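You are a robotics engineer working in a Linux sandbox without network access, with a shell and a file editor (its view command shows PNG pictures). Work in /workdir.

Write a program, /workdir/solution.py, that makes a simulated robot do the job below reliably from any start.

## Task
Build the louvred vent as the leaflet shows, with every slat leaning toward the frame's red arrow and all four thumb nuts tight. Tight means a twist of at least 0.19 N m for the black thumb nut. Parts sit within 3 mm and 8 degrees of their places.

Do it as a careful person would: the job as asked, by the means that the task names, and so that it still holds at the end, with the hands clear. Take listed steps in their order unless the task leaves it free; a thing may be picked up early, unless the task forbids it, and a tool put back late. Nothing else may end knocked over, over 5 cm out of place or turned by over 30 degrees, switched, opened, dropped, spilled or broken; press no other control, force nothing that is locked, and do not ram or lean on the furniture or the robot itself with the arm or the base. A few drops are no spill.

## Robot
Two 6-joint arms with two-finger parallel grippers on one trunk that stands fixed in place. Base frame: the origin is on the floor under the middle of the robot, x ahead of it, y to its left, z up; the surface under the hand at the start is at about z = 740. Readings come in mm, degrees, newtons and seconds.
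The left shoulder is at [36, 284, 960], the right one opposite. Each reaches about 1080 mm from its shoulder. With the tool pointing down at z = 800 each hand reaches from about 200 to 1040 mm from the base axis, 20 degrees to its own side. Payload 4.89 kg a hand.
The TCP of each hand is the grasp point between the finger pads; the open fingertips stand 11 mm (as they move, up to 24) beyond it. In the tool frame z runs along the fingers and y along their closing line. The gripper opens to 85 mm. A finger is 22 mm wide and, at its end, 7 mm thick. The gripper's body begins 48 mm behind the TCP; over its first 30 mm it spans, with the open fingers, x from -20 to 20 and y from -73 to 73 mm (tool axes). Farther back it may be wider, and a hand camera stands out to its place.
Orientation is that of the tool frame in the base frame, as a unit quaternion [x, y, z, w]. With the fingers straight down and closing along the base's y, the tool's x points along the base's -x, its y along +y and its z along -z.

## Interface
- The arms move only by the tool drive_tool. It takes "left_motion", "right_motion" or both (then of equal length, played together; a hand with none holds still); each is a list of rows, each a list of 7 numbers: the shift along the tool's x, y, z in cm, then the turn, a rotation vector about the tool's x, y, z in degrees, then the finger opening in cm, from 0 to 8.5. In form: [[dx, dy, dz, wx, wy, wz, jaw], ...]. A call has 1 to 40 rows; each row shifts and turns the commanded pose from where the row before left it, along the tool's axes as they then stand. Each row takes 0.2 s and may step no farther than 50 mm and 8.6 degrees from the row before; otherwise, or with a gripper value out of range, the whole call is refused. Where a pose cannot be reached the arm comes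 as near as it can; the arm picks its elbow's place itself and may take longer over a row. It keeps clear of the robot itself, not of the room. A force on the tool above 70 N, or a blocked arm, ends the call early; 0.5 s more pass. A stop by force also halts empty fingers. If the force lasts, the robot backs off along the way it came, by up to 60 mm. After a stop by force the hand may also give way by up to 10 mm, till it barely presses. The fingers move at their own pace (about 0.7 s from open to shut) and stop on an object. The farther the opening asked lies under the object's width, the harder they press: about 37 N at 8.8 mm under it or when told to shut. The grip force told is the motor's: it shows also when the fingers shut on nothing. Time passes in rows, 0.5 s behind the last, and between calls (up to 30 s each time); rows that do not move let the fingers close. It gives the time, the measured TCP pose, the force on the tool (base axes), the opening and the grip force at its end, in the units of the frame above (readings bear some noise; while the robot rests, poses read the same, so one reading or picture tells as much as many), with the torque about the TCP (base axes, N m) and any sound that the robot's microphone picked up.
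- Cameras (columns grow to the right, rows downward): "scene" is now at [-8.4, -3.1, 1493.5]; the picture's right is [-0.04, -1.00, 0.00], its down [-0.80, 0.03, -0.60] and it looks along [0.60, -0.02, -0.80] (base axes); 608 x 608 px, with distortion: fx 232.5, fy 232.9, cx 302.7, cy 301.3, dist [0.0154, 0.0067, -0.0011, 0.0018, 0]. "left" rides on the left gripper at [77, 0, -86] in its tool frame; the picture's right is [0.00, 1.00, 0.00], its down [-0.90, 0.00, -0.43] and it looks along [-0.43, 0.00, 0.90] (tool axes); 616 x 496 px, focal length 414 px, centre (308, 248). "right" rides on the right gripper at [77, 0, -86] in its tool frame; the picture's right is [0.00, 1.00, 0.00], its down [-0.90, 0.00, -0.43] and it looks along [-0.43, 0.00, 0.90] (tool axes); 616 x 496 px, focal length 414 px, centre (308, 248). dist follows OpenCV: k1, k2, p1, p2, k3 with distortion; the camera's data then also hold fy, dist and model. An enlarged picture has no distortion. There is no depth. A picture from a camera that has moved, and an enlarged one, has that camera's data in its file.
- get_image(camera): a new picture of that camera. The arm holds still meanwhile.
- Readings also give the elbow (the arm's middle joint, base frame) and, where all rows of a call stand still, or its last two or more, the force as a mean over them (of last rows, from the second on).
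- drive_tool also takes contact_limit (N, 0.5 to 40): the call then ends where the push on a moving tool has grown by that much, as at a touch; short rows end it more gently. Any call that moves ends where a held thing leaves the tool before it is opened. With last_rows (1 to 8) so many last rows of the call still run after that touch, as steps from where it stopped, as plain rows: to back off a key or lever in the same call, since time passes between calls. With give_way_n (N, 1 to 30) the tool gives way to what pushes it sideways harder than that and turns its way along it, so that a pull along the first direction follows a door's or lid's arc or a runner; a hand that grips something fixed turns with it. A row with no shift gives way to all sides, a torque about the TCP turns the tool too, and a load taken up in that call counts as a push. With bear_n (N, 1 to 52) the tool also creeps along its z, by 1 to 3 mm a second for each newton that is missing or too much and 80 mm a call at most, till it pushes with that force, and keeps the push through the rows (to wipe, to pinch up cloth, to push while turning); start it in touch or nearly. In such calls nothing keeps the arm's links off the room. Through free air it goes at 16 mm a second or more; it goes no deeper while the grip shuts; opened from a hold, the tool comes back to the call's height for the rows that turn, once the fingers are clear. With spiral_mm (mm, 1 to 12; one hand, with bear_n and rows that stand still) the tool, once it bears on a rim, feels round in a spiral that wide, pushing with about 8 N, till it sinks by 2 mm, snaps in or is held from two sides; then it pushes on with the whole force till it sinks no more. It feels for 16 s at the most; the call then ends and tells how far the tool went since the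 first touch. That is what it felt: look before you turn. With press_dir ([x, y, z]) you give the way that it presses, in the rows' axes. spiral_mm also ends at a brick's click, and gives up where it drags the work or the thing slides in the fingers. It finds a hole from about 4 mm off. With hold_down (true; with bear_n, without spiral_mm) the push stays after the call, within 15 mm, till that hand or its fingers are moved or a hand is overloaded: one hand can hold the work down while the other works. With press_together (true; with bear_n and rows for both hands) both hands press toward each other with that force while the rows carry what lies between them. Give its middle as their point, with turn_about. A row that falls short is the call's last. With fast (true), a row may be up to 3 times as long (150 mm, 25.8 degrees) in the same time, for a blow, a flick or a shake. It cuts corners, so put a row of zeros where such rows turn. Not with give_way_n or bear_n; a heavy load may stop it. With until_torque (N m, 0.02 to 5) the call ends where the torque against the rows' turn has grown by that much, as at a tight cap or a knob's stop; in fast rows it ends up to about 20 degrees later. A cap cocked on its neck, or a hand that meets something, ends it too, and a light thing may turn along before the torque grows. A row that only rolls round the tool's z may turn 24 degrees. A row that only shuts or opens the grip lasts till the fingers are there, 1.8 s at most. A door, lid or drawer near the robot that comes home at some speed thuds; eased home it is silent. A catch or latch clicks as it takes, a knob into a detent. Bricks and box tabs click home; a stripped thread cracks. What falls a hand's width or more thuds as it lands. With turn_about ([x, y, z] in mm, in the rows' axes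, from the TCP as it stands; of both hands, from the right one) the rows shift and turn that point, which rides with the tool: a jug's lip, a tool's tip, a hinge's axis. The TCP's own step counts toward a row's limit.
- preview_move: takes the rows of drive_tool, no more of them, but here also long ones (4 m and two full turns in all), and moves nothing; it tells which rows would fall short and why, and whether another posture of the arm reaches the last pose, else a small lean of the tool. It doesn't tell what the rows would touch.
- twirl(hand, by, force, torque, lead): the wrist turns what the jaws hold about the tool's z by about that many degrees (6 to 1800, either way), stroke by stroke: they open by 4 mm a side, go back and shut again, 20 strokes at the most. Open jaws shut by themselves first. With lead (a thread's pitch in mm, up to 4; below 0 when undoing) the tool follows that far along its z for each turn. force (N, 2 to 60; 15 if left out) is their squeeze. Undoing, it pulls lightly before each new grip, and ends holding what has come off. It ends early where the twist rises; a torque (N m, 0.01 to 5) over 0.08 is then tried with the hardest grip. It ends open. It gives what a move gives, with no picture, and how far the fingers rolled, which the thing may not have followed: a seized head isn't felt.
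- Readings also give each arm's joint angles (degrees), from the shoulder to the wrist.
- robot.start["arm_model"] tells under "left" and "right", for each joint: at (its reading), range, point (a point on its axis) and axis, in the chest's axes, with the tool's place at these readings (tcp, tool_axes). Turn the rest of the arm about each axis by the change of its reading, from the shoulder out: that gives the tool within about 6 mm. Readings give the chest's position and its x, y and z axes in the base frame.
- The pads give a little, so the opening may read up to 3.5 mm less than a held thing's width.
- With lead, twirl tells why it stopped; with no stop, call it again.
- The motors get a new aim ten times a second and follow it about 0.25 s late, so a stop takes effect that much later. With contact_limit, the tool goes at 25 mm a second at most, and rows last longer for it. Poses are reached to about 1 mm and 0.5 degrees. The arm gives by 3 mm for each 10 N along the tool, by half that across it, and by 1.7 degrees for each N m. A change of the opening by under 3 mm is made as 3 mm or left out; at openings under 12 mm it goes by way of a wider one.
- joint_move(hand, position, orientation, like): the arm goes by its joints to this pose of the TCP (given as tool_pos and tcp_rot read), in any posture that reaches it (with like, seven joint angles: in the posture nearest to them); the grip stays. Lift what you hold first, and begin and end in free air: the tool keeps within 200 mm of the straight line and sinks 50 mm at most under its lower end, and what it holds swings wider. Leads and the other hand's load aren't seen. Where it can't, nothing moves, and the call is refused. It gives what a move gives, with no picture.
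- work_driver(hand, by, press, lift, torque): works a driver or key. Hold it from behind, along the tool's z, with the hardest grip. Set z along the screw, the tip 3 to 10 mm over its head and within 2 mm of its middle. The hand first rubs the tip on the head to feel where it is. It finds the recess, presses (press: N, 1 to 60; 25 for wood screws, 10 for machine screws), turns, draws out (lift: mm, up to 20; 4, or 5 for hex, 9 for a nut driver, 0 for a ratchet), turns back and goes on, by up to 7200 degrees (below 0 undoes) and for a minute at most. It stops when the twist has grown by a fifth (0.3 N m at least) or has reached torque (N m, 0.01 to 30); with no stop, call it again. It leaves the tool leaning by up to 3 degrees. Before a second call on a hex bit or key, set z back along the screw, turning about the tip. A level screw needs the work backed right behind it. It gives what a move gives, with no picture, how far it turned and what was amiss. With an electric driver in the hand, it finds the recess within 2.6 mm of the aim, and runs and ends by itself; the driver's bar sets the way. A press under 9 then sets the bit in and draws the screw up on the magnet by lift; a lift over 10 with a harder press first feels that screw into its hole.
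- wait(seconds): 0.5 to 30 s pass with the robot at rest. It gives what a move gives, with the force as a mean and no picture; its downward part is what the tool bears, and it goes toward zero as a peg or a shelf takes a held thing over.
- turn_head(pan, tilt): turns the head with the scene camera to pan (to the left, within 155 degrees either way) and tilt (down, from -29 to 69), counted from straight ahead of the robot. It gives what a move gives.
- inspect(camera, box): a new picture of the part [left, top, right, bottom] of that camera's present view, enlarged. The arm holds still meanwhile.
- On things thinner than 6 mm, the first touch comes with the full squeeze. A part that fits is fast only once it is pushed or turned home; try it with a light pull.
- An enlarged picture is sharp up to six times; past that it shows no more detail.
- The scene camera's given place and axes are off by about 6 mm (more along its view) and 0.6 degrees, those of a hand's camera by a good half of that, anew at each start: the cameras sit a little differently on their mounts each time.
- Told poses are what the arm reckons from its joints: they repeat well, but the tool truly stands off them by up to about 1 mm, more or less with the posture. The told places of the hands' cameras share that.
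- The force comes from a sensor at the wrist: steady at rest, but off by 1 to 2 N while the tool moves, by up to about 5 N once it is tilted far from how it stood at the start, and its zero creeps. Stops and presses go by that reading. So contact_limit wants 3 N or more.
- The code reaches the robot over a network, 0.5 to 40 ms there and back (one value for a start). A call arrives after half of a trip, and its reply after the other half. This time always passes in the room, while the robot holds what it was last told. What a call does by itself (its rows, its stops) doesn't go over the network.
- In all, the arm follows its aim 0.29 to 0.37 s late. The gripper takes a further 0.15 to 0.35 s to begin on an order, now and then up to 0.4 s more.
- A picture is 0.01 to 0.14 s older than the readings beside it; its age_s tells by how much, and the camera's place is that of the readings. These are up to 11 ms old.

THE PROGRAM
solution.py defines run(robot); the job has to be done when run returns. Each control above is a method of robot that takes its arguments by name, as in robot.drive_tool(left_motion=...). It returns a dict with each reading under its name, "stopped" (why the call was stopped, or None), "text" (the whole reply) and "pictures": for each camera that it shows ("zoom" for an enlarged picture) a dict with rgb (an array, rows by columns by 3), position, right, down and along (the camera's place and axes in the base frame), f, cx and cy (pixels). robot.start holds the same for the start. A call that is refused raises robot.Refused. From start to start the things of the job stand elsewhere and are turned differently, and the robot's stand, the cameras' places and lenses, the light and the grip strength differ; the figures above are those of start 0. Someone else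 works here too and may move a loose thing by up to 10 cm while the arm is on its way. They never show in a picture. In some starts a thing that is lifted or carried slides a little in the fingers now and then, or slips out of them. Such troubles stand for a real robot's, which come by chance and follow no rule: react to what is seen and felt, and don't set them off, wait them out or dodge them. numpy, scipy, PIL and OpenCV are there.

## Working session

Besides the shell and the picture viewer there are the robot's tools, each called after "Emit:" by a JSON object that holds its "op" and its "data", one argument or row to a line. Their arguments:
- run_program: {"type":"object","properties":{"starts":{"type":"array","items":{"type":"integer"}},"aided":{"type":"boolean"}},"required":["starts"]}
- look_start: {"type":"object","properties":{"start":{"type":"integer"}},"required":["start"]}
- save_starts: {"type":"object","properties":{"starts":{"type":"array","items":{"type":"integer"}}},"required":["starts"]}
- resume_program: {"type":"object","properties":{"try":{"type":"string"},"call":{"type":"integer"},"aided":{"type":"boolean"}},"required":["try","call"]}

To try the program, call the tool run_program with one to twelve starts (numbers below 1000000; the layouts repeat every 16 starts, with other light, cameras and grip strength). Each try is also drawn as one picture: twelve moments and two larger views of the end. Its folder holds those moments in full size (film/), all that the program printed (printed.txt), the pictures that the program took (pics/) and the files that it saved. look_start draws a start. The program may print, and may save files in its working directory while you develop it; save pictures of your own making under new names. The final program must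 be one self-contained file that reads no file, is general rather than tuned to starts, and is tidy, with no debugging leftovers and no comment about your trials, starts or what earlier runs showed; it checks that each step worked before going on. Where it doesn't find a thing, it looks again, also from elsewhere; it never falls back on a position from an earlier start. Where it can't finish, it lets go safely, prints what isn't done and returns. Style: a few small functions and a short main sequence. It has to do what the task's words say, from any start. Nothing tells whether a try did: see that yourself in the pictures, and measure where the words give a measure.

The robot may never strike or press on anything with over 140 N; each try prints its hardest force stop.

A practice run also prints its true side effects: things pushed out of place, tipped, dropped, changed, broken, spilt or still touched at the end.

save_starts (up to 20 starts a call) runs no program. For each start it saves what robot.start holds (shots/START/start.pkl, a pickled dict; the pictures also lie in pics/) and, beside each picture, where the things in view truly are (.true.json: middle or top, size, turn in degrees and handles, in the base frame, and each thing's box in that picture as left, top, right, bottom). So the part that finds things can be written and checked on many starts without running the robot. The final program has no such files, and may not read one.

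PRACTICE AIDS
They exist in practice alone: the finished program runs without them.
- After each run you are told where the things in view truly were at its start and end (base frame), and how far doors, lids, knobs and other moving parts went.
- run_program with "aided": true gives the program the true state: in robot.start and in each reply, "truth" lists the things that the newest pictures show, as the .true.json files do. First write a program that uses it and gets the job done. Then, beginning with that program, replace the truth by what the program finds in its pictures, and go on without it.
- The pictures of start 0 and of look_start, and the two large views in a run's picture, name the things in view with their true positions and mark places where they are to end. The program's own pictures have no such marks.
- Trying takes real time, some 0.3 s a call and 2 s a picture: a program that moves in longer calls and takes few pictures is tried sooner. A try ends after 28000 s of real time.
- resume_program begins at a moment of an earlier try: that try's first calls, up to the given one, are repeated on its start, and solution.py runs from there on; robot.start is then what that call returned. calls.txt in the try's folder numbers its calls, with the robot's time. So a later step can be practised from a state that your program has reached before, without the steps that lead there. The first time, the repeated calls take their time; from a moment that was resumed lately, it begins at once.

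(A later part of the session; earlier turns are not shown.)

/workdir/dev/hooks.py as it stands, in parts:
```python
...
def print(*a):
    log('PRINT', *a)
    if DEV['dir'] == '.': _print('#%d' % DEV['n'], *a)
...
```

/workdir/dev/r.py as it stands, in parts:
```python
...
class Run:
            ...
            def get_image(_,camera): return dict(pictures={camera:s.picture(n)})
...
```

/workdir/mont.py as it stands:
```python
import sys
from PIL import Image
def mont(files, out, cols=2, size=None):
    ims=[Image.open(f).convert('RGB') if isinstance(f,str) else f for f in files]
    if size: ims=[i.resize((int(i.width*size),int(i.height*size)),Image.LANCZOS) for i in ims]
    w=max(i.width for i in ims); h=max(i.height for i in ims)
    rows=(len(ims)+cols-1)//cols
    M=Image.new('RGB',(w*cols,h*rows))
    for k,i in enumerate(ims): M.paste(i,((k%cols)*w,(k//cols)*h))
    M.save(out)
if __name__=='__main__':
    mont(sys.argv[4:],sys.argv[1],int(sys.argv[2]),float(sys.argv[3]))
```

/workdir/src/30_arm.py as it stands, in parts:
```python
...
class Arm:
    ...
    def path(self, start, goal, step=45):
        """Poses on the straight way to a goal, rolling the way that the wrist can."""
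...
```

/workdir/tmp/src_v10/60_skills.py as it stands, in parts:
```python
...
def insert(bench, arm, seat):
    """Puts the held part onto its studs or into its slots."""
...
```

Emit:
{"op": "run_program", "data": {
  "starts": [2025,2036,2037,2038,2039,2040,2041,2042,2043,2044,2045,2046]
}}

```text
start 2025: the program ran to its end; ended at 1735 s after 606 calls; force stops 0; side effects: none; picture: runs/043_start2025/film.png
truly, at the start (base frame, mm): vent frame middle [665.0, -132.0, 771.0], turned -91.0 degrees; slotted comb middle [503.0, 102.0, 750.0], turned -85.0 degrees; slotted comb middle [569.0, 173.0, 750.0], turned -87.0 degrees; louvre slat middle [725.0, 277.0, 769.0], turned 90.0 degrees; louvre slat middle [725.0, 247.0, 769.0], turned 90.0 degrees; louvre slat middle [833.0, -182.0, 744.0], turned -5.0 degrees; louvre slat middle [725.0, 173.0, 769.0], turned -90.0 degrees; louvre slat middle [689.0, 349.0, 744.0], turned 77.0 degrees; louvre slat middle [725.0, 113.0, 769.0], turned -90.0 degrees; louvre slat middle [725.0, 83.0, 769.0], turned -90.0 degrees; louvre slat middle [725.0, 53.0, 769.0], turned -90.0 degrees; spacer sleeve middle [547.0, -379.0, 769.0], turned 57.0 degrees; spacer sleeve middle [540.0, -270.0, 763.0], turned 4.0 degrees; spacer sleeve middle [525.0, -106.0, 763.0], turned -149.0 degrees; spacer sleeve middle [646.0, -301.0, 763.0], turned -76.0 degrees; finger guard middle [824.0, -464.0, 751.0], turned -180.0 degrees
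truly, at the end (base frame, mm): vent frame middle [664.0, -132.0, 771.0], turned -92.0 degrees; slotted comb middle [722.0, -133.0, 752.0], turned -92.0 degrees; slotted comb middle [607.0, -130.0, 752.0], turned -92.0 degrees; louvre slat middle [665.0, -107.0, 768.0], turned -92.0 degrees; louvre slat middle [666.0, -86.0, 768.0], turned -92.0 degrees; louvre slat middle [663.0, -212.0, 768.0], turned -92.0 degrees; louvre slat middle [667.0, -65.0, 768.0], turned -92.0 degrees; louvre slat middle [664.0, -191.0, 768.0], turned -92.0 degrees; louvre slat middle [665.0, -128.0, 768.0], turned -92.0 degrees; louvre slat middle [664.0, -149.0, 768.0], turned -92.0 degrees; louvre slat middle [663.0, -170.0, 768.0], turned -92.0 degrees; spacer sleeve middle [725.0, -29.0, 767.0], turned -111.0 degrees; spacer sleeve middle [610.0, -26.0, 767.0], turned 45.0 degrees; spacer sleeve middle [720.0, -237.0, 767.0], turned 103.0 degrees; finger guard middle [665.0, -132.0, 801.0], turned 88.0 degrees; black thumb nut middle [725.0, -29.0, 800.0], turned -38.0 degrees
The vent is built and its nuts are tight.

start 2036: the program ran to its end; ended at 1839 s after 614 calls; force stops 0; side effects: none; picture: runs/043_start2036/film.png
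truly, at the start (base frame, mm): vent frame middle [601.0, -26.0, 771.0], turned 81.0 degrees; slotted comb middle [541.0, 250.0, 750.0], turned 95.0 degrees; slotted comb middle [622.0, 249.0, 750.0], turned -90.0 degrees; louvre slat middle [775.0, 377.0, 769.0], turned 90.0 degrees; louvre slat middle [788.0, 466.0, 744.0], turned -148.0 degrees; louvre slat middle [678.0, 343.0, 744.0], turned 7.0 degrees; louvre slat middle [775.0, 273.0, 769.0], turned -90.0 degrees; louvre slat middle [775.0, 243.0, 769.0], turned -90.0 degrees; louvre slat middle [775.0, 213.0, 769.0], turned -90.0 degrees; louvre slat middle [793.0, 67.0, 744.0], turned 135.0 degrees; louvre slat middle [775.0, 153.0, 769.0], turned -90.0 degrees; spacer sleeve middle [525.0, -216.0, 763.0], turned 16.0 degrees; spacer sleeve middle [516.0, -308.0, 763.0], turned 22.0 degrees; spacer sleeve middle [681.0, -342.0, 763.0], turned 71.0 degrees; spacer sleeve middle [826.0, -102.0, 763.0], turned 15.0 degrees; finger guard middle [787.0, -325.0, 751.0], turned -92.0 degrees
truly, at the end (base frame, mm): vent frame middle [601.0, -27.0, 771.0], turned 81.0 degrees; slotted comb middle [544.0, -18.0, 752.0], turned -99.0 degrees; slotted comb middle [659.0, -36.0, 752.0], turned 81.0 degrees; louvre slat middle [594.0, -72.0, 768.0], turned 81.0 degrees; louvre slat middle [605.0, -10.0, 768.0], turned 81.0 degrees; louvre slat middle [608.0, 11.0, 768.0], turned 81.0 degrees; louvre slat middle [591.0, -93.0, 768.0], turned 81.0 degrees; louvre slat middle [598.0, -52.0, 768.0], turned 81.0 degrees; louvre slat middle [602.0, -31.0, 768.0], turned 81.0 degrees; louvre slat middle [611.0, 31.0, 768.0], turned 81.0 degrees; louvre slat middle [615.0, 52.0, 768.0], turned 81.0 degrees; spacer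 sleeve middle [528.0, -120.0, 767.0], turned 8.0 degrees; finger guard middle [601.0, -26.0, 801.0], turned -99.0 degrees; black thumb nut middle [560.0, 85.0, 800.0], turned 77.0 degrees; black thumb nut middle [675.0, 66.0, 800.0], turned -105.0 degrees; black thumb nut middle [642.0, -139.0, 800.0], turned 173.0 degrees
The vent is built and its nuts are tight.

start 2037: the program ran to its end; ended at 1764 s after 605 calls; force stops 0; side effects: none; picture: runs/043_start2037/film.png
truly, at the start (base frame, mm): vent frame middle [725.0, -26.0, 771.0], turned -89.0 degrees; slotted comb middle [563.0, 231.0, 750.0], turned 92.0 degrees; slotted comb middle [625.0, 243.0, 750.0], turned -86.0 degrees; louvre slat middle [775.0, 377.0, 769.0], turned 90.0 degrees; louvre slat middle [775.0, 347.0, 769.0], turned 90.0 degrees; louvre slat middle [862.0, 303.0, 767.0], turned -92.0 degrees; louvre slat middle [775.0, 273.0, 769.0], turned -90.0 degrees; louvre slat middle [717.0, 482.0, 744.0], turned 49.0 degrees; louvre slat middle [503.0, 199.0, 744.0], turned -174.0 degrees; louvre slat middle [896.0, -51.0, 744.0], turned 24.0 degrees; louvre slat middle [775.0, 153.0, 769.0], turned -90.0 degrees; spacer sleeve middle [637.0, -449.0, 746.0], turned 1.0 degrees; spacer sleeve middle [614.0, -23.0, 763.0], turned 22.0 degrees; spacer sleeve middle [859.0, -161.0, 763.0], turned 151.0 degrees; spacer sleeve middle [681.0, -323.0, 763.0], turned -159.0 degrees; finger guard middle [824.0, -312.0, 751.0], turned -95.0 degrees
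truly, at the end (base frame, mm): vent frame middle [725.0, -26.0, 771.0], turned -89.0 degrees; slotted comb middle [783.0, -25.0, 752.0], turned 91.0 degrees; slotted comb middle [667.0, -27.0, 752.0], turned -89.0 degrees; louvre slat middle [724.0, -1.0, 768.0], turned -89.0 degrees; louvre slat middle [725.0, 20.0, 768.0], turned -89.0 degrees; louvre slat middle [727.0, -43.0, 768.0], turned -89.0 degrees; louvre slat middle [724.0, 41.0, 768.0], turned -89.0 degrees; louvre slat middle [726.0, -85.0, 768.0], turned -89.0 degrees; louvre slat middle [727.0, -64.0, 768.0], turned -89.0 degrees; louvre slat middle [728.0, -106.0, 768.0], turned -89.0 degrees; louvre slat middle [725.0, -22.0, 768.0], turned -89.0 degrees; spacer sleeve middle [781.0, 79.0, 767.0], turned 23.0 degrees; spacer sleeve middle [665.0, 77.0, 767.0], turned -23.0 degrees; finger guard middle [726.0, -26.0, 801.0], turned 91.0 degrees; black thumb nut middle [785.0, -128.0, 800.0], turned -155.0 degrees; black thumb nut middle [780.0, 80.0, 800.0], turned -32.0 degrees
The vent is built and its nuts are tight.

start 2038: the program ran to its end; ended at 2378 s after 919 calls; force stops 0; side effects: none; picture: runs/043_start2038/film.png
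truly, at the start (base frame, mm): vent frame middle [768.0, -87.0, 771.0], turned 176.0 degrees; slotted comb middle [629.0, 156.0, 750.0], turned -92.0 degrees; slotted comb middle [674.0, 142.0, 750.0], turned -92.0 degrees; louvre slat middle [591.0, 101.0, 744.0], turned -4.0 degrees; louvre slat middle [978.0, 238.0, 744.0], turned -103.0 degrees; louvre slat middle [711.0, 282.0, 744.0], turned -178.0 degrees; louvre slat middle [825.0, 173.0, 769.0], turned -90.0 degrees; louvre slat middle [825.0, 143.0, 769.0], turned -90.0 degrees; louvre slat middle [825.0, 113.0, 769.0], turned -90.0 degrees; louvre slat middle [825.0, 83.0, 769.0], turned -90.0 degrees; louvre slat middle [825.0, 53.0, 769.0], turned -90.0 degrees; spacer sleeve middle [619.0, -240.0, 763.0], turned -177.0 degrees; spacer sleeve middle [577.0, -94.0, 763.0], turned 58.0 degrees; spacer sleeve middle [657.0, -584.0, 763.0], turned -54.0 degrees; spacer sleeve middle [726.0, -304.0, 763.0], turned -68.0 degrees; finger guard middle [868.0, -438.0, 751.0], turned -98.0 degrees
truly, at the end (base frame, mm): vent frame middle [756.0, -91.0, 771.0], turned 176.0 degrees; slotted comb middle [752.0, -149.0, 752.0], turned -4.0 degrees; slotted comb middle [760.0, -34.0, 752.0], turned 176.0 degrees; louvre slat middle [718.0, -89.0, 768.0], turned 176.0 degrees; louvre slat middle [697.0, -87.0, 768.0], turned 176.0 degrees; louvre slat middle [802.0, -95.0, 768.0], turned 176.0 degrees; louvre slat middle [781.0, -93.0, 768.0], turned 176.0 degrees; louvre slat middle [760.0, -92.0, 768.0], turned 176.0 degrees; louvre slat middle [739.0, -91.0, 768.0], turned 176.0 degrees; louvre slat middle [676.0, -86.0, 768.0], turned 176.0 degrees; louvre slat middle [823.0, -97.0, 768.0], turned 176.0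 degrees; spacer sleeve middle [856.0, -157.0, 767.0], turned -146.0 degrees; spacer sleeve middle [864.0, -41.0, 767.0], turned -164.0 degrees; spacer sleeve middle [656.0, -27.0, 767.0], turned 35.0 degrees; spacer sleeve middle [649.0, -142.0, 767.0], turned 3.0 degrees; finger guard middle [755.0, -92.0, 801.0], turned -4.0 degrees
Looking again: the fingers met something on their way down
Looking again: the slat has slipped out
Looking again: the fingers have no hold of the slat
Looking again: the fingers have no hold of the slat
Looking again: the fingers have no hold of the slat
Looking again: the fingers have no hold of the slat
Looking again: the fingers have no hold of the slat
Looking again: a slat had to be set down on its way
Looking again: the sleeve has slipped out
Looking again: the sleeve has slipped out
Looking again: the nut has slipped out
The vent is built and its nuts are tight.

start 2039: the program ran to its end; ended at 735 s after 404 calls; force stops 0; side effects: none; picture: runs/043_start2039/film.png
truly, at the start (base frame, mm): vent frame middle [637.0, -129.0, 771.0], turned -88.0 degrees; slotted comb middle [485.0, 153.0, 750.0], turned -108.0 degrees; slotted comb middle [561.0, 195.0, 750.0], turned -92.0 degrees; louvre slat middle [659.0, 383.0, 744.0], turned 70.0 degrees; louvre slat middle [733.0, 83.0, 769.0], turned -90.0 degrees; louvre slat middle [675.0, 217.0, 769.0], turned 90.0 degrees; louvre slat middle [675.0, 173.0, 769.0], turned -90.0 degrees; louvre slat middle [675.0, 143.0, 769.0], turned -90.0 degrees; louvre slat middle [747.0, -140.0, 744.0], turned -175.0 degrees; louvre slat middle [455.0, -84.0, 744.0], turned -14.0 degrees; louvre slat middle [675.0, 53.0, 769.0], turned -90.0 degrees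; spacer sleeve middle [487.0, -219.0, 763.0], turned 66.0 degrees; spacer sleeve middle [521.0, -115.0, 763.0], turned 63.0 degrees; spacer sleeve middle [424.0, -325.0, 763.0], turned 86.0 degrees; spacer sleeve middle [510.0, -76.0, 763.0], turned -137.0 degrees; finger guard middle [747.0, -534.0, 751.0], turned -14.0 degrees
truly, at the end (base frame, mm): vent frame middle [613.0, -134.0, 772.0], turned -15.0 degrees; slotted comb middle [627.0, -77.0, 751.0], turned 165.0 degrees; slotted comb middle [890.0, 239.0, 750.0], turned 90.0 degrees; louvre slat middle [659.0, 383.0, 744.0], turned 70.0 degrees; louvre slat middle [733.0, 83.0, 769.0], turned -90.0 degrees; louvre slat middle [684.0, 217.0, 769.0], turned 90.0 degrees; louvre slat middle [675.0, 173.0, 769.0], turned -90.0 degrees; louvre slat middle [675.0, 143.0, 769.0], turned -90.0 degrees; louvre slat middle [767.0, -147.0, 744.0], turned 167.0 degrees; louvre slat middle [455.0, -227.0, 744.0], turned -81.0 degrees; louvre slat middle [716.0, 53.0, 768.0], turned -89.0 degrees; spacer sleeve middle [493.0, -248.0, 763.0], turned 77.0 degrees; spacer sleeve middle [424.0, -325.0, 763.0], turned 86.0 degrees; spacer sleeve middle [531.0, -204.0, 763.0], turned 133.0 degrees; finger guard middle [747.0, -534.0, 751.0], turned -14.0 degrees; black thumb nut middle [509.0, -409.0, 754.0], turned 158.0 degrees
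Looking again: the frame is not where it was
Looking again: the comb has slipped out
Looking again: the frame is not where it was
Looking again: the frame is not where it was
Looking again: the frame is not where it was
Looking again: the frame is not where it was
Looking again: the frame is not where it was
Looking again: the frame is not where it was
Looking again: the frame is not where it was
Looking again: the frame is not where it was
Not done: 1 x comb to put in place.
Not done: 8 x slat to put in place.
Not done: 4 x sleeve to put in place.
Not done: 1 x guard to put in place.
Not done: 4 x nut to put in place.
Not done: 4 x nut to tighten.

start 2040: the program ran to its end; ended at 2041 s after 696 calls; force stops 0; side effects: none; picture: runs/043_start2040/film.png
truly, at the start (base frame, mm): vent frame middle [793.0, -199.0, 771.0], turned -89.0 degrees; slotted comb middle [612.0, 231.0, 750.0], turned -81.0 degrees; slotted comb middle [678.0, 124.0, 750.0], turned -93.0 degrees; louvre slat middle [825.0, 227.0, 769.0], turned 90.0 degrees; louvre slat middle [713.0, 87.0, 744.0], turned 175.0 degrees; louvre slat middle [825.0, 167.0, 769.0], turned 90.0 degrees; louvre slat middle [825.0, 123.0, 769.0], turned -90.0 degrees; louvre slat middle [825.0, 93.0, 769.0], turned -90.0 degrees; louvre slat middle [825.0, 63.0, 769.0], turned -90.0 degrees; louvre slat middle [802.0, 297.0, 744.0], turned 107.0 degrees; louvre slat middle [825.0, 3.0, 769.0], turned -90.0 degrees; spacer sleeve middle [593.0, -200.0, 763.0], turned -146.0 degrees; spacer sleeve middle [660.0, -659.0, 763.0], turned 34.0 degrees; spacer sleeve middle [616.0, -241.0, 763.0], turned 127.0 degrees; spacer sleeve middle [630.0, -155.0, 763.0], turned -28.0 degrees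; finger guard middle [836.0, -501.0, 751.0], turned -74.0 degrees
truly, at the end (base frame, mm): vent frame middle [792.0, -199.0, 771.0], turned -89.0 degrees; slotted comb middle [735.0, -200.0, 752.0], turned -89.0 degrees; slotted comb middle [850.0, -198.0, 752.0], turned 91.0 degrees; louvre slat middle [792.0, -195.0, 768.0], turned -89.0 degrees; louvre slat middle [793.0, -216.0, 768.0], turned -89.0 degrees; louvre slat middle [794.0, -279.0, 768.0], turned -89.0 degrees; louvre slat middle [792.0, -237.0, 768.0], turned -89.0 degrees; louvre slat middle [792.0, -258.0, 768.0], turned -89.0 degrees; louvre slat middle [792.0, -153.0, 768.0], turned -89.0 degrees; louvre slat middle [793.0, -174.0, 768.0], turned -89.0 degrees; louvre slat middle [792.0, -132.0, 768.0], turned -89.0 degrees; spacer sleeve middle [736.0, -303.0, 767.0], turned -10.0 degrees; spacer sleeve middle [852.0, -303.0, 767.0], turned -8.0 degrees; finger guard middle [792.0, -199.0, 801.0], turned -89.0 degrees; black thumb nut middle [733.0, -96.0, 800.0], turned 68.0 degrees; black thumb nut middle [849.0, -94.0, 800.0], turned 113.0 degrees
Looking again: the slat has slipped out
Looking again: the slat has slipped out
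Looking again: the sleeve has slipped out
The vent is built and its nuts are tight.

start 2041: the program ran to its end; ended at 1919 s after 685 calls; force stops 0; side effects: none; picture: runs/043_start2041/film.png
truly, at the start (base frame, mm): vent frame middle [665.0, -132.0, 771.0], turned -91.0 degrees; slotted comb middle [503.0, 102.0, 750.0], turned -85.0 degrees; slotted comb middle [569.0, 173.0, 750.0], turned -87.0 degrees; louvre slat middle [725.0, 277.0, 769.0], turned 90.0 degrees; louvre slat middle [725.0, 247.0, 769.0], turned 90.0 degrees; louvre slat middle [833.0, -182.0, 744.0], turned -5.0 degrees; louvre slat middle [725.0, 173.0, 769.0], turned -90.0 degrees; louvre slat middle [689.0, 349.0, 744.0], turned 77.0 degrees; louvre slat middle [725.0, 113.0, 769.0], turned -90.0 degrees; louvre slat middle [725.0, 83.0, 769.0], turned -90.0 degrees; louvre slat middle [725.0, 53.0, 769.0], turned -90.0 degrees; spacer sleeve middle [547.0, -379.0, 769.0], turned 57.0 degrees; spacer sleeve middle [540.0, -270.0, 763.0], turned 4.0 degrees; spacer sleeve middle [525.0, -106.0, 763.0], turned -149.0 degrees; spacer sleeve middle [646.0, -301.0, 763.0], turned -76.0 degrees; finger guard middle [824.0, -464.0, 751.0], turned -180.0 degrees
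truly, at the end (base frame, mm): vent frame middle [665.0, -131.0, 771.0], turned -92.0 degrees; slotted comb middle [723.0, -133.0, 752.0], turned -92.0 degrees; slotted comb middle [607.0, -129.0, 752.0], turned -92.0 degrees; louvre slat middle [665.0, -127.0, 768.0], turned -92.0 degrees; louvre slat middle [666.0, -106.0, 768.0], turned -92.0 degrees; louvre slat middle [663.0, -190.0, 768.0], turned -92.0 degrees; louvre slat middle [668.0, -64.0, 768.0], turned -92.0 degrees; louvre slat middle [663.0, -211.0, 768.0], turned -92.0 degrees; louvre slat middle [667.0, -85.0, 768.0], turned -92.0 degrees; louvre slat middle [665.0, -148.0, 768.0], turned -92.0 degrees; louvre slat middle [664.0, -169.0, 768.0], turned -92.0 degrees; spacer sleeve middle [611.0, -25.0, 767.0], turned -133.0 degrees; spacer sleeve middle [603.0, -233.0, 767.0], turned -45.0 degrees; spacer sleeve middle [720.0, -237.0, 767.0], turned 41.0 degrees; finger guard middle [666.0, -131.0, 801.0], turned 88.0 degrees; black thumb nut middle [726.0, -29.0, 800.0], turned -13.0 degrees
Looking again: the slat has slipped out
Looking again: the slat has slipped out
Looking again: the fingers have no hold of the nut
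The vent is built and its nuts are tight.

start 2042: the program ran to its end; ended at 1843 s after 642 calls; force stops 0; side effects: none; picture: runs/043_start2042/film.png
truly, at the start (base frame, mm): vent frame middle [754.0, -92.0, 771.0], turned 25.0 degrees; slotted comb middle [553.0, 181.0, 750.0], turned -80.0 degrees; slotted comb middle [636.0, 275.0, 750.0], turned -92.0 degrees; louvre slat middle [743.0, 416.0, 744.0], turned -178.0 degrees; louvre slat middle [775.0, 297.0, 769.0], turned 90.0 degrees; louvre slat middle [775.0, 267.0, 769.0], turned 90.0 degrees; louvre slat middle [797.0, 391.0, 745.0], turned 168.0 degrees; louvre slat middle [775.0, 193.0, 769.0], turned -90.0 degrees; louvre slat middle [775.0, 163.0, 769.0], turned -90.0 degrees; louvre slat middle [775.0, 133.0, 769.0], turned -90.0 degrees; louvre slat middle [775.0, 103.0, 769.0], turned -90.0 degrees; spacer sleeve middle [520.0, -386.0, 763.0], turned -20.0 degrees; spacer sleeve middle [611.0, -518.0, 763.0], turned 156.0 degrees; spacer sleeve middle [589.0, -275.0, 769.0], turned -46.0 degrees; spacer sleeve middle [558.0, -176.0, 763.0], turned 178.0 degrees; finger guard middle [841.0, -451.0, 751.0], turned 109.0 degrees
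truly, at the end (base frame, mm): vent frame middle [753.0, -91.0, 771.0], turned 26.0 degrees; slotted comb middle [729.0, -39.0, 752.0], turned 26.0 degrees; slotted comb middle [779.0, -143.0, 752.0], turned 26.0 degrees; louvre slat middle [826.0, -56.0, 768.0], turned 26.0 degrees; louvre slat middle [694.0, -120.0, 768.0], turned 26.0 degrees; louvre slat middle [713.0, -111.0, 768.0], turned 26.0 degrees; louvre slat middle [807.0, -65.0, 768.0], turned 26.0 degrees; louvre slat middle [732.0, -102.0, 768.0], turned 26.0 degrees; louvre slat middle [750.0, -93.0, 768.0], turned 26.0 degrees; louvre slat middle [769.0, -83.0, 768.0], turned 26.0 degrees; louvre slat middle [788.0, -75.0, 768.0], turned 26.0 degrees; spacer sleeve middle [873.0, -99.0, 767.0], turned 7.0 degrees; spacer sleeve middle [685.0, -189.0, 767.0], turned -162.0 degrees; spacer sleeve middle [635.0, -83.0, 767.0], turned -162.0 degrees; spacer sleeve middle [822.0, 6.0, 767.0], turned 174.0 degrees; finger guard middle [754.0, -91.0, 801.0], turned 25.0 degrees
Looking again: the fingers have no hold of the nut
The vent is built and its nuts are tight.

start 2043: the program ran to its end; ended at 2289 s after 791 calls; force stops 0; side effects: none; picture: runs/043_start2043/film.png
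truly, at the start (base frame, mm): vent frame middle [867.0, -40.0, 771.0], turned -90.0 degrees; slotted comb middle [654.0, -3.0, 750.0], turned -93.0 degrees; slotted comb middle [731.0, 246.0, 750.0], turned -74.0 degrees; louvre slat middle [826.0, 509.0, 744.0], turned 94.0 degrees; louvre slat middle [875.0, 347.0, 769.0], turned 90.0 degrees; louvre slat middle [974.0, 136.0, 757.0], turned 98.0 degrees; louvre slat middle [875.0, 273.0, 769.0], turned -90.0 degrees; louvre slat middle [627.0, 354.0, 744.0], turned 170.0 degrees; louvre slat middle [875.0, 213.0, 769.0], turned -90.0 degrees; louvre slat middle [875.0, 183.0, 769.0], turned -90.0 degrees; louvre slat middle [1045.0, 362.0, 744.0], turned 91.0 degrees; spacer sleeve middle [793.0, -257.0, 763.0], turned -71.0 degrees; spacer sleeve middle [796.0, -425.0, 763.0], turned 72.0 degrees; spacer sleeve middle [774.0, -486.0, 763.0], turned -128.0 degrees; spacer sleeve middle [620.0, -358.0, 763.0], turned 136.0 degrees; finger guard middle [913.0, -383.0, 751.0], turned 85.0 degrees
truly, at the end (base frame, mm): vent frame middle [818.0, -43.0, 771.0], turned -90.0 degrees; slotted comb middle [760.0, -43.0, 752.0], turned 90.0 degrees; slotted comb middle [877.0, -43.0, 752.0], turned -90.0 degrees; louvre slat middle [819.0, -39.0, 768.0], turned -90.0 degrees; louvre slat middle [819.0, -60.0, 768.0], turned -90.0 degrees; louvre slat middle [818.0, -102.0, 768.0], turned -90.0 degrees; louvre slat middle [819.0, 24.0, 768.0], turned -90.0 degrees; louvre slat middle [819.0, 3.0, 768.0], turned -90.0 degrees; louvre slat middle [818.0, -18.0, 768.0], turned -90.0 degrees; louvre slat middle [819.0, -81.0, 768.0], turned -90.0 degrees; louvre slat middle [819.0, -123.0, 768.0], turned -90.0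 degrees; spacer sleeve middle [877.0, 61.0, 767.0], turned 123.0 degrees; spacer sleeve middle [760.0, 62.0, 767.0], turned 98.0 degrees; finger guard middle [817.0, -44.0, 801.0], turned -90.0 degrees; black thumb nut middle [876.0, -147.0, 800.0], turned -18.0 degrees; black thumb nut middle [877.0, 61.0, 800.0], turned 60.0 degrees
Looking again: a slat had to be set down on its way
Looking again: a slat had to be set down on its way
Looking again: the sleeve does not go in
The vent is built and its nuts are tight.

start 2044: the program ran to its end; ended at 2081 s after 700 calls; force stops 0; side effects: none; picture: runs/043_start2044/film.png
truly, at the start (base frame, mm): vent frame middle [672.0, -35.0, 771.0], turned -174.0 degrees; slotted comb middle [611.0, 348.0, 750.0], turned 80.0 degrees; slotted comb middle [674.0, 255.0, 750.0], turned -88.0 degrees; louvre slat middle [935.0, 447.0, 744.0], turned -10.0 degrees; louvre slat middle [825.0, 347.0, 769.0], turned 90.0 degrees; louvre slat middle [740.0, 463.0, 744.0], turned 124.0 degrees; louvre slat middle [825.0, 273.0, 769.0], turned -90.0 degrees; louvre slat middle [825.0, 243.0, 769.0], turned -90.0 degrees; louvre slat middle [710.0, 288.0, 744.0], turned -178.0 degrees; louvre slat middle [825.0, 183.0, 769.0], turned -90.0 degrees; louvre slat middle [801.0, 122.0, 747.0], turned 119.0 degrees; spacer sleeve middle [637.0, -316.0, 769.0], turned -42.0 degrees; spacer sleeve middle [843.0, -31.0, 763.0], turned 161.0 degrees; spacer sleeve middle [577.0, -363.0, 763.0], turned -48.0 degrees; spacer sleeve middle [677.0, -259.0, 769.0], turned 64.0 degrees; finger guard middle [899.0, -384.0, 751.0], turned -164.0 degrees
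truly, at the end (base frame, mm): vent frame middle [671.0, -35.0, 771.0], turned -174.0 degrees; slotted comb middle [664.0, 23.0, 752.0], turned 6.0 degrees; slotted comb middle [676.0, -92.0, 752.0], turned -174.0 degrees; louvre slat middle [611.0, -40.0, 768.0], turned -174.0 degrees; louvre slat middle [737.0, -28.0, 768.0], turned -174.0 degrees; louvre slat middle [674.0, -34.0, 768.0], turned -174.0 degrees; louvre slat middle [716.0, -30.0, 768.0], turned -174.0 degrees; louvre slat middle [695.0, -33.0, 768.0], turned -174.0 degrees; louvre slat middle [653.0, -36.0, 768.0], turned -174.0 degrees; louvre slat middle [632.0, -40.0, 768.0], turned -174.0 degrees; louvre slat middle [591.0, -44.0, 768.0], turned -174.0 degrees; spacer sleeve middle [574.0, -104.0, 767.0], turned -7.0 degrees; spacer sleeve middle [780.0, -82.0, 767.0], turned -150.0 degrees; spacer sleeve middle [769.0, 34.0, 767.0], turned -18.0 degrees; spacer sleeve middle [561.0, 13.0, 767.0], turned -151.0 degrees; finger guard middle [671.0, -35.0, 801.0], turned 6.0 degrees
Looking again: the fingers have no hold of the comb
Looking again: the slat has slipped out
Looking again: the slat has slipped out
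Looking again: room had to be made round a slat
The vent is built and its nuts are tight.

start 2045: the program ran to its end; ended at 1766 s after 603 calls; force stops 0; side effects: none; picture: runs/043_start2045/film.png
truly, at the start (base frame, mm): vent frame middle [712.0, 15.0, 771.0], turned -95.0 degrees; slotted comb middle [505.0, 316.0, 750.0], turned -77.0 degrees; slotted comb middle [575.0, 305.0, 750.0], turned -89.0 degrees; louvre slat middle [710.0, 545.0, 744.0], turned 53.0 degrees; louvre slat middle [725.0, 397.0, 769.0], turned 90.0 degrees; louvre slat middle [654.0, 462.0, 744.0], turned -83.0 degrees; louvre slat middle [725.0, 323.0, 769.0], turned -90.0 degrees; louvre slat middle [613.0, 312.0, 744.0], turned -178.0 degrees; louvre slat middle [479.0, 52.0, 744.0], turned -167.0 degrees; louvre slat middle [725.0, 233.0, 769.0], turned -90.0 degrees; louvre slat middle [725.0, 203.0, 769.0], turned -90.0 degrees; spacer sleeve middle [546.0, -97.0, 763.0], turned 56.0 degrees; spacer sleeve middle [502.0, -139.0, 763.0], turned 140.0 degrees; spacer sleeve middle [461.0, -138.0, 763.0], turned 56.0 degrees; spacer sleeve middle [488.0, -79.0, 763.0], turned 23.0 degrees; finger guard middle [721.0, -261.0, 751.0], turned -91.0 degrees
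truly, at the end (base frame, mm): vent frame middle [711.0, 15.0, 771.0], turned -94.0 degrees; slotted comb middle [654.0, 20.0, 752.0], turned -94.0 degrees; slotted comb middle [770.0, 11.0, 752.0], turned -94.0 degrees; louvre slat middle [711.0, -1.0, 768.0], turned -94.0 degrees; louvre slat middle [712.0, 19.0, 768.0], turned -94.0 degrees; louvre slat middle [706.0, -43.0, 768.0], turned -94.0 degrees; louvre slat middle [717.0, 82.0, 768.0], turned -94.0 degrees; louvre slat middle [706.0, -64.0, 768.0], turned -94.0 degrees; louvre slat middle [709.0, -22.0, 768.0], turned -94.0 degrees; louvre slat middle [715.0, 61.0, 768.0], turned -94.0 degrees; louvre slat middle [714.0, 40.0, 768.0], turned -94.0 degrees; spacer sleeve middle [646.0, -84.0, 767.0], turned 152.0 degrees; spacer sleeve middle [661.0, 124.0, 767.0], turned -73.0 degrees; finger guard middle [711.0, 16.0, 801.0], turned -94.0 degrees; black thumb nut middle [661.0, 124.0, 800.0], turned 130.0 degrees; black thumb nut middle [646.0, -84.0, 800.0], turned 158.0 degrees
The vent is built and its nuts are tight.

start 2046: the program ran to its end; ended at 1759 s after 613 calls; force stops 0; side effects: none; picture: runs/043_start2046/film.png
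truly, at the start (base frame, mm): vent frame middle [704.0, -81.0, 771.0], turned -121.0 degrees; slotted comb middle [517.0, 71.0, 750.0], turned -83.0 degrees; slotted comb middle [608.0, 236.0, 750.0], turned -90.0 degrees; louvre slat middle [780.0, 393.0, 744.0], turned 70.0 degrees; louvre slat middle [725.0, 297.0, 769.0], turned 90.0 degrees; louvre slat middle [833.0, 158.0, 744.0], turned -173.0 degrees; louvre slat middle [725.0, 223.0, 769.0], turned -90.0 degrees; louvre slat middle [725.0, 193.0, 769.0], turned -90.0 degrees; louvre slat middle [725.0, 163.0, 769.0], turned -90.0 degrees; louvre slat middle [725.0, 133.0, 769.0], turned -90.0 degrees; louvre slat middle [725.0, 103.0, 769.0], turned -90.0 degrees; spacer sleeve middle [514.0, -192.0, 763.0], turned 100.0 degrees; spacer sleeve middle [468.0, -206.0, 763.0], turned 83.0 degrees; spacer sleeve middle [519.0, -143.0, 763.0], turned 76.0 degrees; spacer sleeve middle [517.0, -518.0, 763.0], turned 103.0 degrees; finger guard middle [755.0, -471.0, 751.0], turned 153.0 degrees
truly, at the end (base frame, mm): vent frame middle [704.0, -81.0, 771.0], turned -121.0 degrees; slotted comb middle [754.0, -111.0, 752.0], turned -121.0 degrees; slotted comb middle [654.0, -50.0, 752.0], turned -121.0 degrees; louvre slat middle [685.0, -113.0, 768.0], turned -121.0 degrees; louvre slat middle [674.0, -131.0, 768.0], turned -121.0 degrees; louvre slat middle [728.0, -41.0, 768.0], turned -121.0 degrees; louvre slat middle [718.0, -60.0, 768.0], turned -121.0 degrees; louvre slat middle [738.0, -23.0, 768.0], turned -121.0 degrees; louvre slat middle [706.0, -78.0, 768.0], turned -121.0 degrees; louvre slat middle [695.0, -95.0, 768.0], turned -121.0 degrees; spacer sleeve middle [807.0, -22.0, 767.0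], turned -35.0 degrees; spacer sleeve middle [708.0, 38.0, 767.0], turned 172.0 degrees; spacer sleeve middle [700.0, -200.0, 767.0], turned -75.0 degrees; spacer sleeve middle [600.0, -139.0, 767.0], turned -103.0 degrees; finger guard middle [704.0, -80.0, 801.0], turned 59.0 degrees; black thumb nut middle [807.0, -21.0, 800.0], turned -126.0 degrees
The vent is built and its nuts are tight.
```

```bash
cd /workdir && cat > dev/sheet.py <<'E'
import glob,os,sys
sys.path.insert(0,'/workdir')
from PIL import Image,ImageDraw
from mont import mont
run,a,b,cols=sys.argv[1],*map(int,sys.argv[2:5]); w=1720//cols
fs=[f for f in sorted(glob.glob(f'/workdir/runs/{run}/pics/*.png')) if a<=int(os.path.basename(f)[:3])<=b and ('left' in f or 'right' in f)]
ims=[]
for f in fs:
    im=Image.open(f).convert('RGB').resize((w,w*496//616),Image.LANCZOS); ImageDraw.Draw(im).text((3,3),os.path.basename(f),fill=(255,0,0)); ims.append(im)
mont(ims,'/workdir/tmp/m1.png',cols)
E
python dev/sheet.py 043_start2039 45 200 6; sed -n 40,190p runs/043_start2039/calls.txt | grep -v inspect | awk '{printf "%s:%s:%s ", $1,$2,substr($4,1,1)} END {print ""}'
```

```text
42:61.0:d 43:61.0:g 44:62.7:d 45:62.7:g 46:68.4:d 47:68.4:g 48:70.2:d 49:73.0:d 50:75.7:d 51:76.9:d 52:78.6:d 53:85.4:d 54:85.4:g 55:87.8:d 56:88.7:d 57:89.5:d 58:92.0:d 59:95.3:d 60:97.6:d 61:99.2:d 62:101.3:d 63:102.8:d 64:104.4:d 65:104.4:g 66:106.1:d 67:106.1:g 68:110.2:d 69:110.2:g 70:111.9:d 71:111.9:g 72:117.6:d 73:117.6:g 74:119.2:d 75:122.0:d 76:124.5:d 77:125.9:d 78:127.6:d 79:133.8:d 80:133.8:g 81:136.2:d 82:137.0:d 83:139.5:d 84:141.2:d 85:142.9:d 86:159.7:d 87:162.4:d 88:162.4:g 89:163.9:d 90:163.9:g 91:169.5:d 92:170.8:d 93:172.2:d 94:175.0:d 95:175.0:g 96:176.7:d 97:176.7:g 98:196.3:d 99:196.3:g 107:218.0:d 108:218.0:g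 109:219.7:d 110:219.7:g 111:233.9:d 112:234.0:g 113:235.6:d 114:238.5:d 115:241.1:d 116:242.4:d 117:244.1:d 118:249.5:d 119:249.5:g 120:258.6:d 121:258.6:g 129:275.9:d 130:277.7:d 131:280.2:d 132:282.5:d 133:284.2:d 134:285.1:d 135:286.3:d 136:287.8:d 137:291.4:d 138:291.4:g 146:298.7:d 147:298.7:g 148:300.4:d 149:300.4:g 150:306.2:d 151:306.2:g 152:307.8:d 153:310.6:d 154:313.1:d 155:314.3:d 156:316.0:d 157:321.0:d 158:321.0:g 159:330.6:d 160:330.6:g 168:340.8:d 169:342.7:d 170:345.1:d 171:347.6:d 172:349.3:d 173:350.1:d 174:351.4:d 175:352.9:d 176:356.5:d 177:356.5:g 185:363.6:d 186:363.6:g 187:365.2:d 188:365.2:g 189:370.8:d 190:370.8:g 
```

View /workdir/tmp/m1.png

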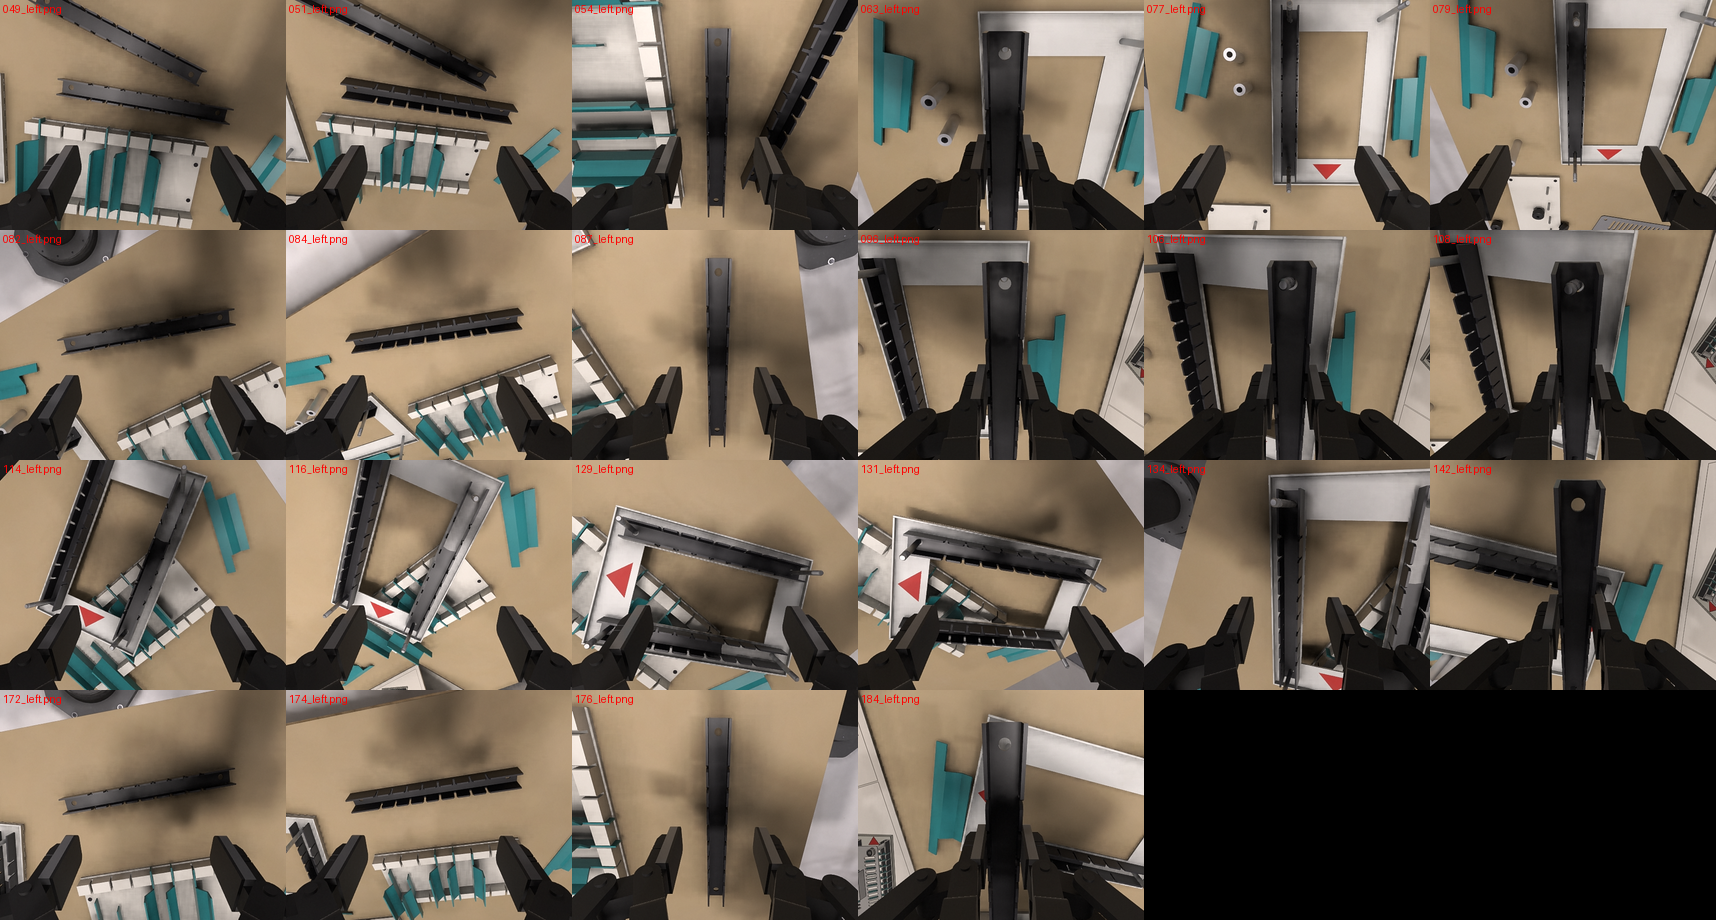

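```bash
cd /workdir && cat > solution.py <<'E'
import numpy as np
def tell(robot,tag):
    r=robot.get_image(camera='left'); w=robot.wait(seconds=.5)
    print(tag,w['left_tool_pos'],w['left_tcp_rot'],w['left_force'],w['left_wrist_torque'],w['left_grip_width'],w['left_grasp_force'])
    for t in r['truth']:
        if 'comb' in t['name'] or 'frame' in t['name']: print('   ',t['name'],t['centre'],t['yaw'],t['tilt'],t['foot_top_z'])
def run(robot):
    print(robot.start['stopped'],robot.start['left_force'],robot.start['left_wrist_torque'])
    tell(robot,'start')
    robot.inspect(camera='scene',box=[250,200,420,370])
    for k in range(4):
        r=robot.drive_tool(left_motion=[[0,0,-.5,0,0,0,0]]*3); tell(robot,'up')
E
P=runs/043_start2039/pics; python mont.py tmp/m1.png 3 .95 $P/{096,106,108}_left.png
```

```text
(no output)
```

Emit:
{"op": "resume_program", "data": {
  "try": "043_start2039",
  "call": 84,
  "aided": true
}}

```text
start 2039: the program ran to its end; ended at 151 s after 15 calls; force stops 0; side effects: vent comb is still touched; picture: runs/044_start2039/film.png
truly, at the start (base frame, mm): vent frame middle [637.0, -129.0, 771.0], turned -88.0 degrees; slotted comb middle [485.0, 153.0, 750.0], turned -108.0 degrees; slotted comb middle [561.0, 195.0, 750.0], turned -92.0 degrees; louvre slat middle [659.0, 383.0, 744.0], turned 70.0 degrees; louvre slat middle [733.0, 83.0, 769.0], turned -90.0 degrees; louvre slat middle [675.0, 217.0, 769.0], turned 90.0 degrees; louvre slat middle [675.0, 173.0, 769.0], turned -90.0 degrees; louvre slat middle [675.0, 143.0, 769.0], turned -90.0 degrees; louvre slat middle [747.0, -140.0, 744.0], turned -175.0 degrees; louvre slat middle [455.0, -84.0, 744.0], turned -14.0 degrees; louvre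 slat middle [675.0, 53.0, 769.0], turned -90.0 degrees; spacer sleeve middle [487.0, -219.0, 763.0], turned 66.0 degrees; spacer sleeve middle [521.0, -115.0, 763.0], turned 63.0 degrees; spacer sleeve middle [424.0, -325.0, 763.0], turned 86.0 degrees; spacer sleeve middle [510.0, -76.0, 763.0], turned -137.0 degrees; finger guard middle [747.0, -534.0, 751.0], turned -14.0 degrees
truly, at the end (base frame, mm): vent frame middle [646.0, -122.0, 808.0], turned -91.0 degrees; slotted comb middle [697.0, -127.0, 846.0], turned 92.0 degrees; slotted comb middle [598.0, -119.0, 770.0], turned 89.0 degrees; louvre slat middle [733.0, 83.0, 769.0], turned -90.0 degrees; louvre slat middle [675.0, 143.0, 769.0], turned -90.0 degrees; louvre slat middle [747.0, -140.0, 744.0], turned -175.0 degrees; louvre slat middle [455.0, -84.0, 744.0], turned -14.0 degrees; louvre slat middle [675.0, 53.0, 769.0], turned -90.0 degrees; spacer sleeve middle [487.0, -219.0, 763.0], turned 66.0 degrees; spacer sleeve middle [521.0, -115.0, 763.0], turned 63.0 degrees; spacer sleeve middle [424.0, -325.0, 763.0], turned 86.0 degrees; spacer sleeve middle [510.0, -76.0, 763.0], turned -137.0 degrees; finger guard middle [747.0, -534.0, 751.0], turned -14.0 degrees; black thumb nut middle [509.0, -409.0, 754.0], turned 158.0 degrees; black thumb nut middle [562.0, -478.0, 751.0], turned 31.0 degrees; black thumb nut middle [445.0, -275.0, 748.0], turned 17.0 degrees
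stopped in row 6 (left hand): the force on the tool changed by as much as was asked; the commanded pose now lies on the row's line, as far along as the tool got [-0.2, -2.5, -5.0] [-0.06, -0.03, 0.15]
start [694.6, -85.8, 813.1] [0.698, 0.716, -0.001, 0.0] [-0.6, -2.0, -5.9] [-0.01, 0.1, 0.15] 21.8 19.5
    vent frame [637.0, -128.0, 772.0] -88.0 0 [740.0, 803.0]
    slotted comb [696.0, -128.0, 788.0] 92.0 7 [764.0, 811.0]
    slotted comb [579.0, -131.0, 752.0] 91.0 0 [742.0, 762.0]
up [694.7, -85.9, 828.0] [0.7, 0.714, -0.001, -0.001] [-1.8, -1.4, -6.6] [-0.05, 0.05, 0.0] 21.8 19.7
    vent frame [638.0, -127.0, 780.0] -89.0 6 [740.0, 821.0]
    slotted comb [695.0, -128.0, 803.0] 91.0 7 [779.0, 827.0]
    slotted comb [582.0, -128.0, 755.0] 90.0 6 [743.0, 766.0]
up [695.2, -85.1, 844.5] [0.701, 0.713, -0.001, -0.001] [-0.1, 0.3, -6.5] [-0.02, 0.06, -0.13] 21.8 19.7
    vent frame [640.0, -126.0, 790.0] -91.0 13 [740.0, 839.0]
    slotted comb [695.0, -127.0, 820.0] 91.0 7 [796.0, 843.0]
    slotted comb [588.0, -126.0, 757.0] 89.0 13 [745.0, 769.0]
up [695.7, -85.6, 858.6] [0.701, 0.713, 0.003, 0.0] [-0.9, 0.2, -8.1] [0.04, -0.19, -0.12] 21.8 19.9
    vent frame [644.0, -125.0, 798.0] -91.0 19 [740.0, 856.0]
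    slotted comb [696.0, -128.0, 833.0] 91.0 7 [809.0, 858.0]
    slotted comb [595.0, -124.0, 760.0] 89.0 19 [746.0, 775.0]
up [695.9, -85.8, 874.4] [0.698, 0.716, 0.002, -0.003] [0.0, -0.2, -8.4] [0.03, -0.29, 0.05] 22.6 19.6
    vent frame [646.0, -122.0, 808.0] -91.0 21 [740.0, 876.0]
    slotted comb [697.0, -127.0, 846.0] 91.0 11 [814.0, 877.0]
    slotted comb [598.0, -119.0, 769.0] 89.0 21 [747.0, 791.0]
```

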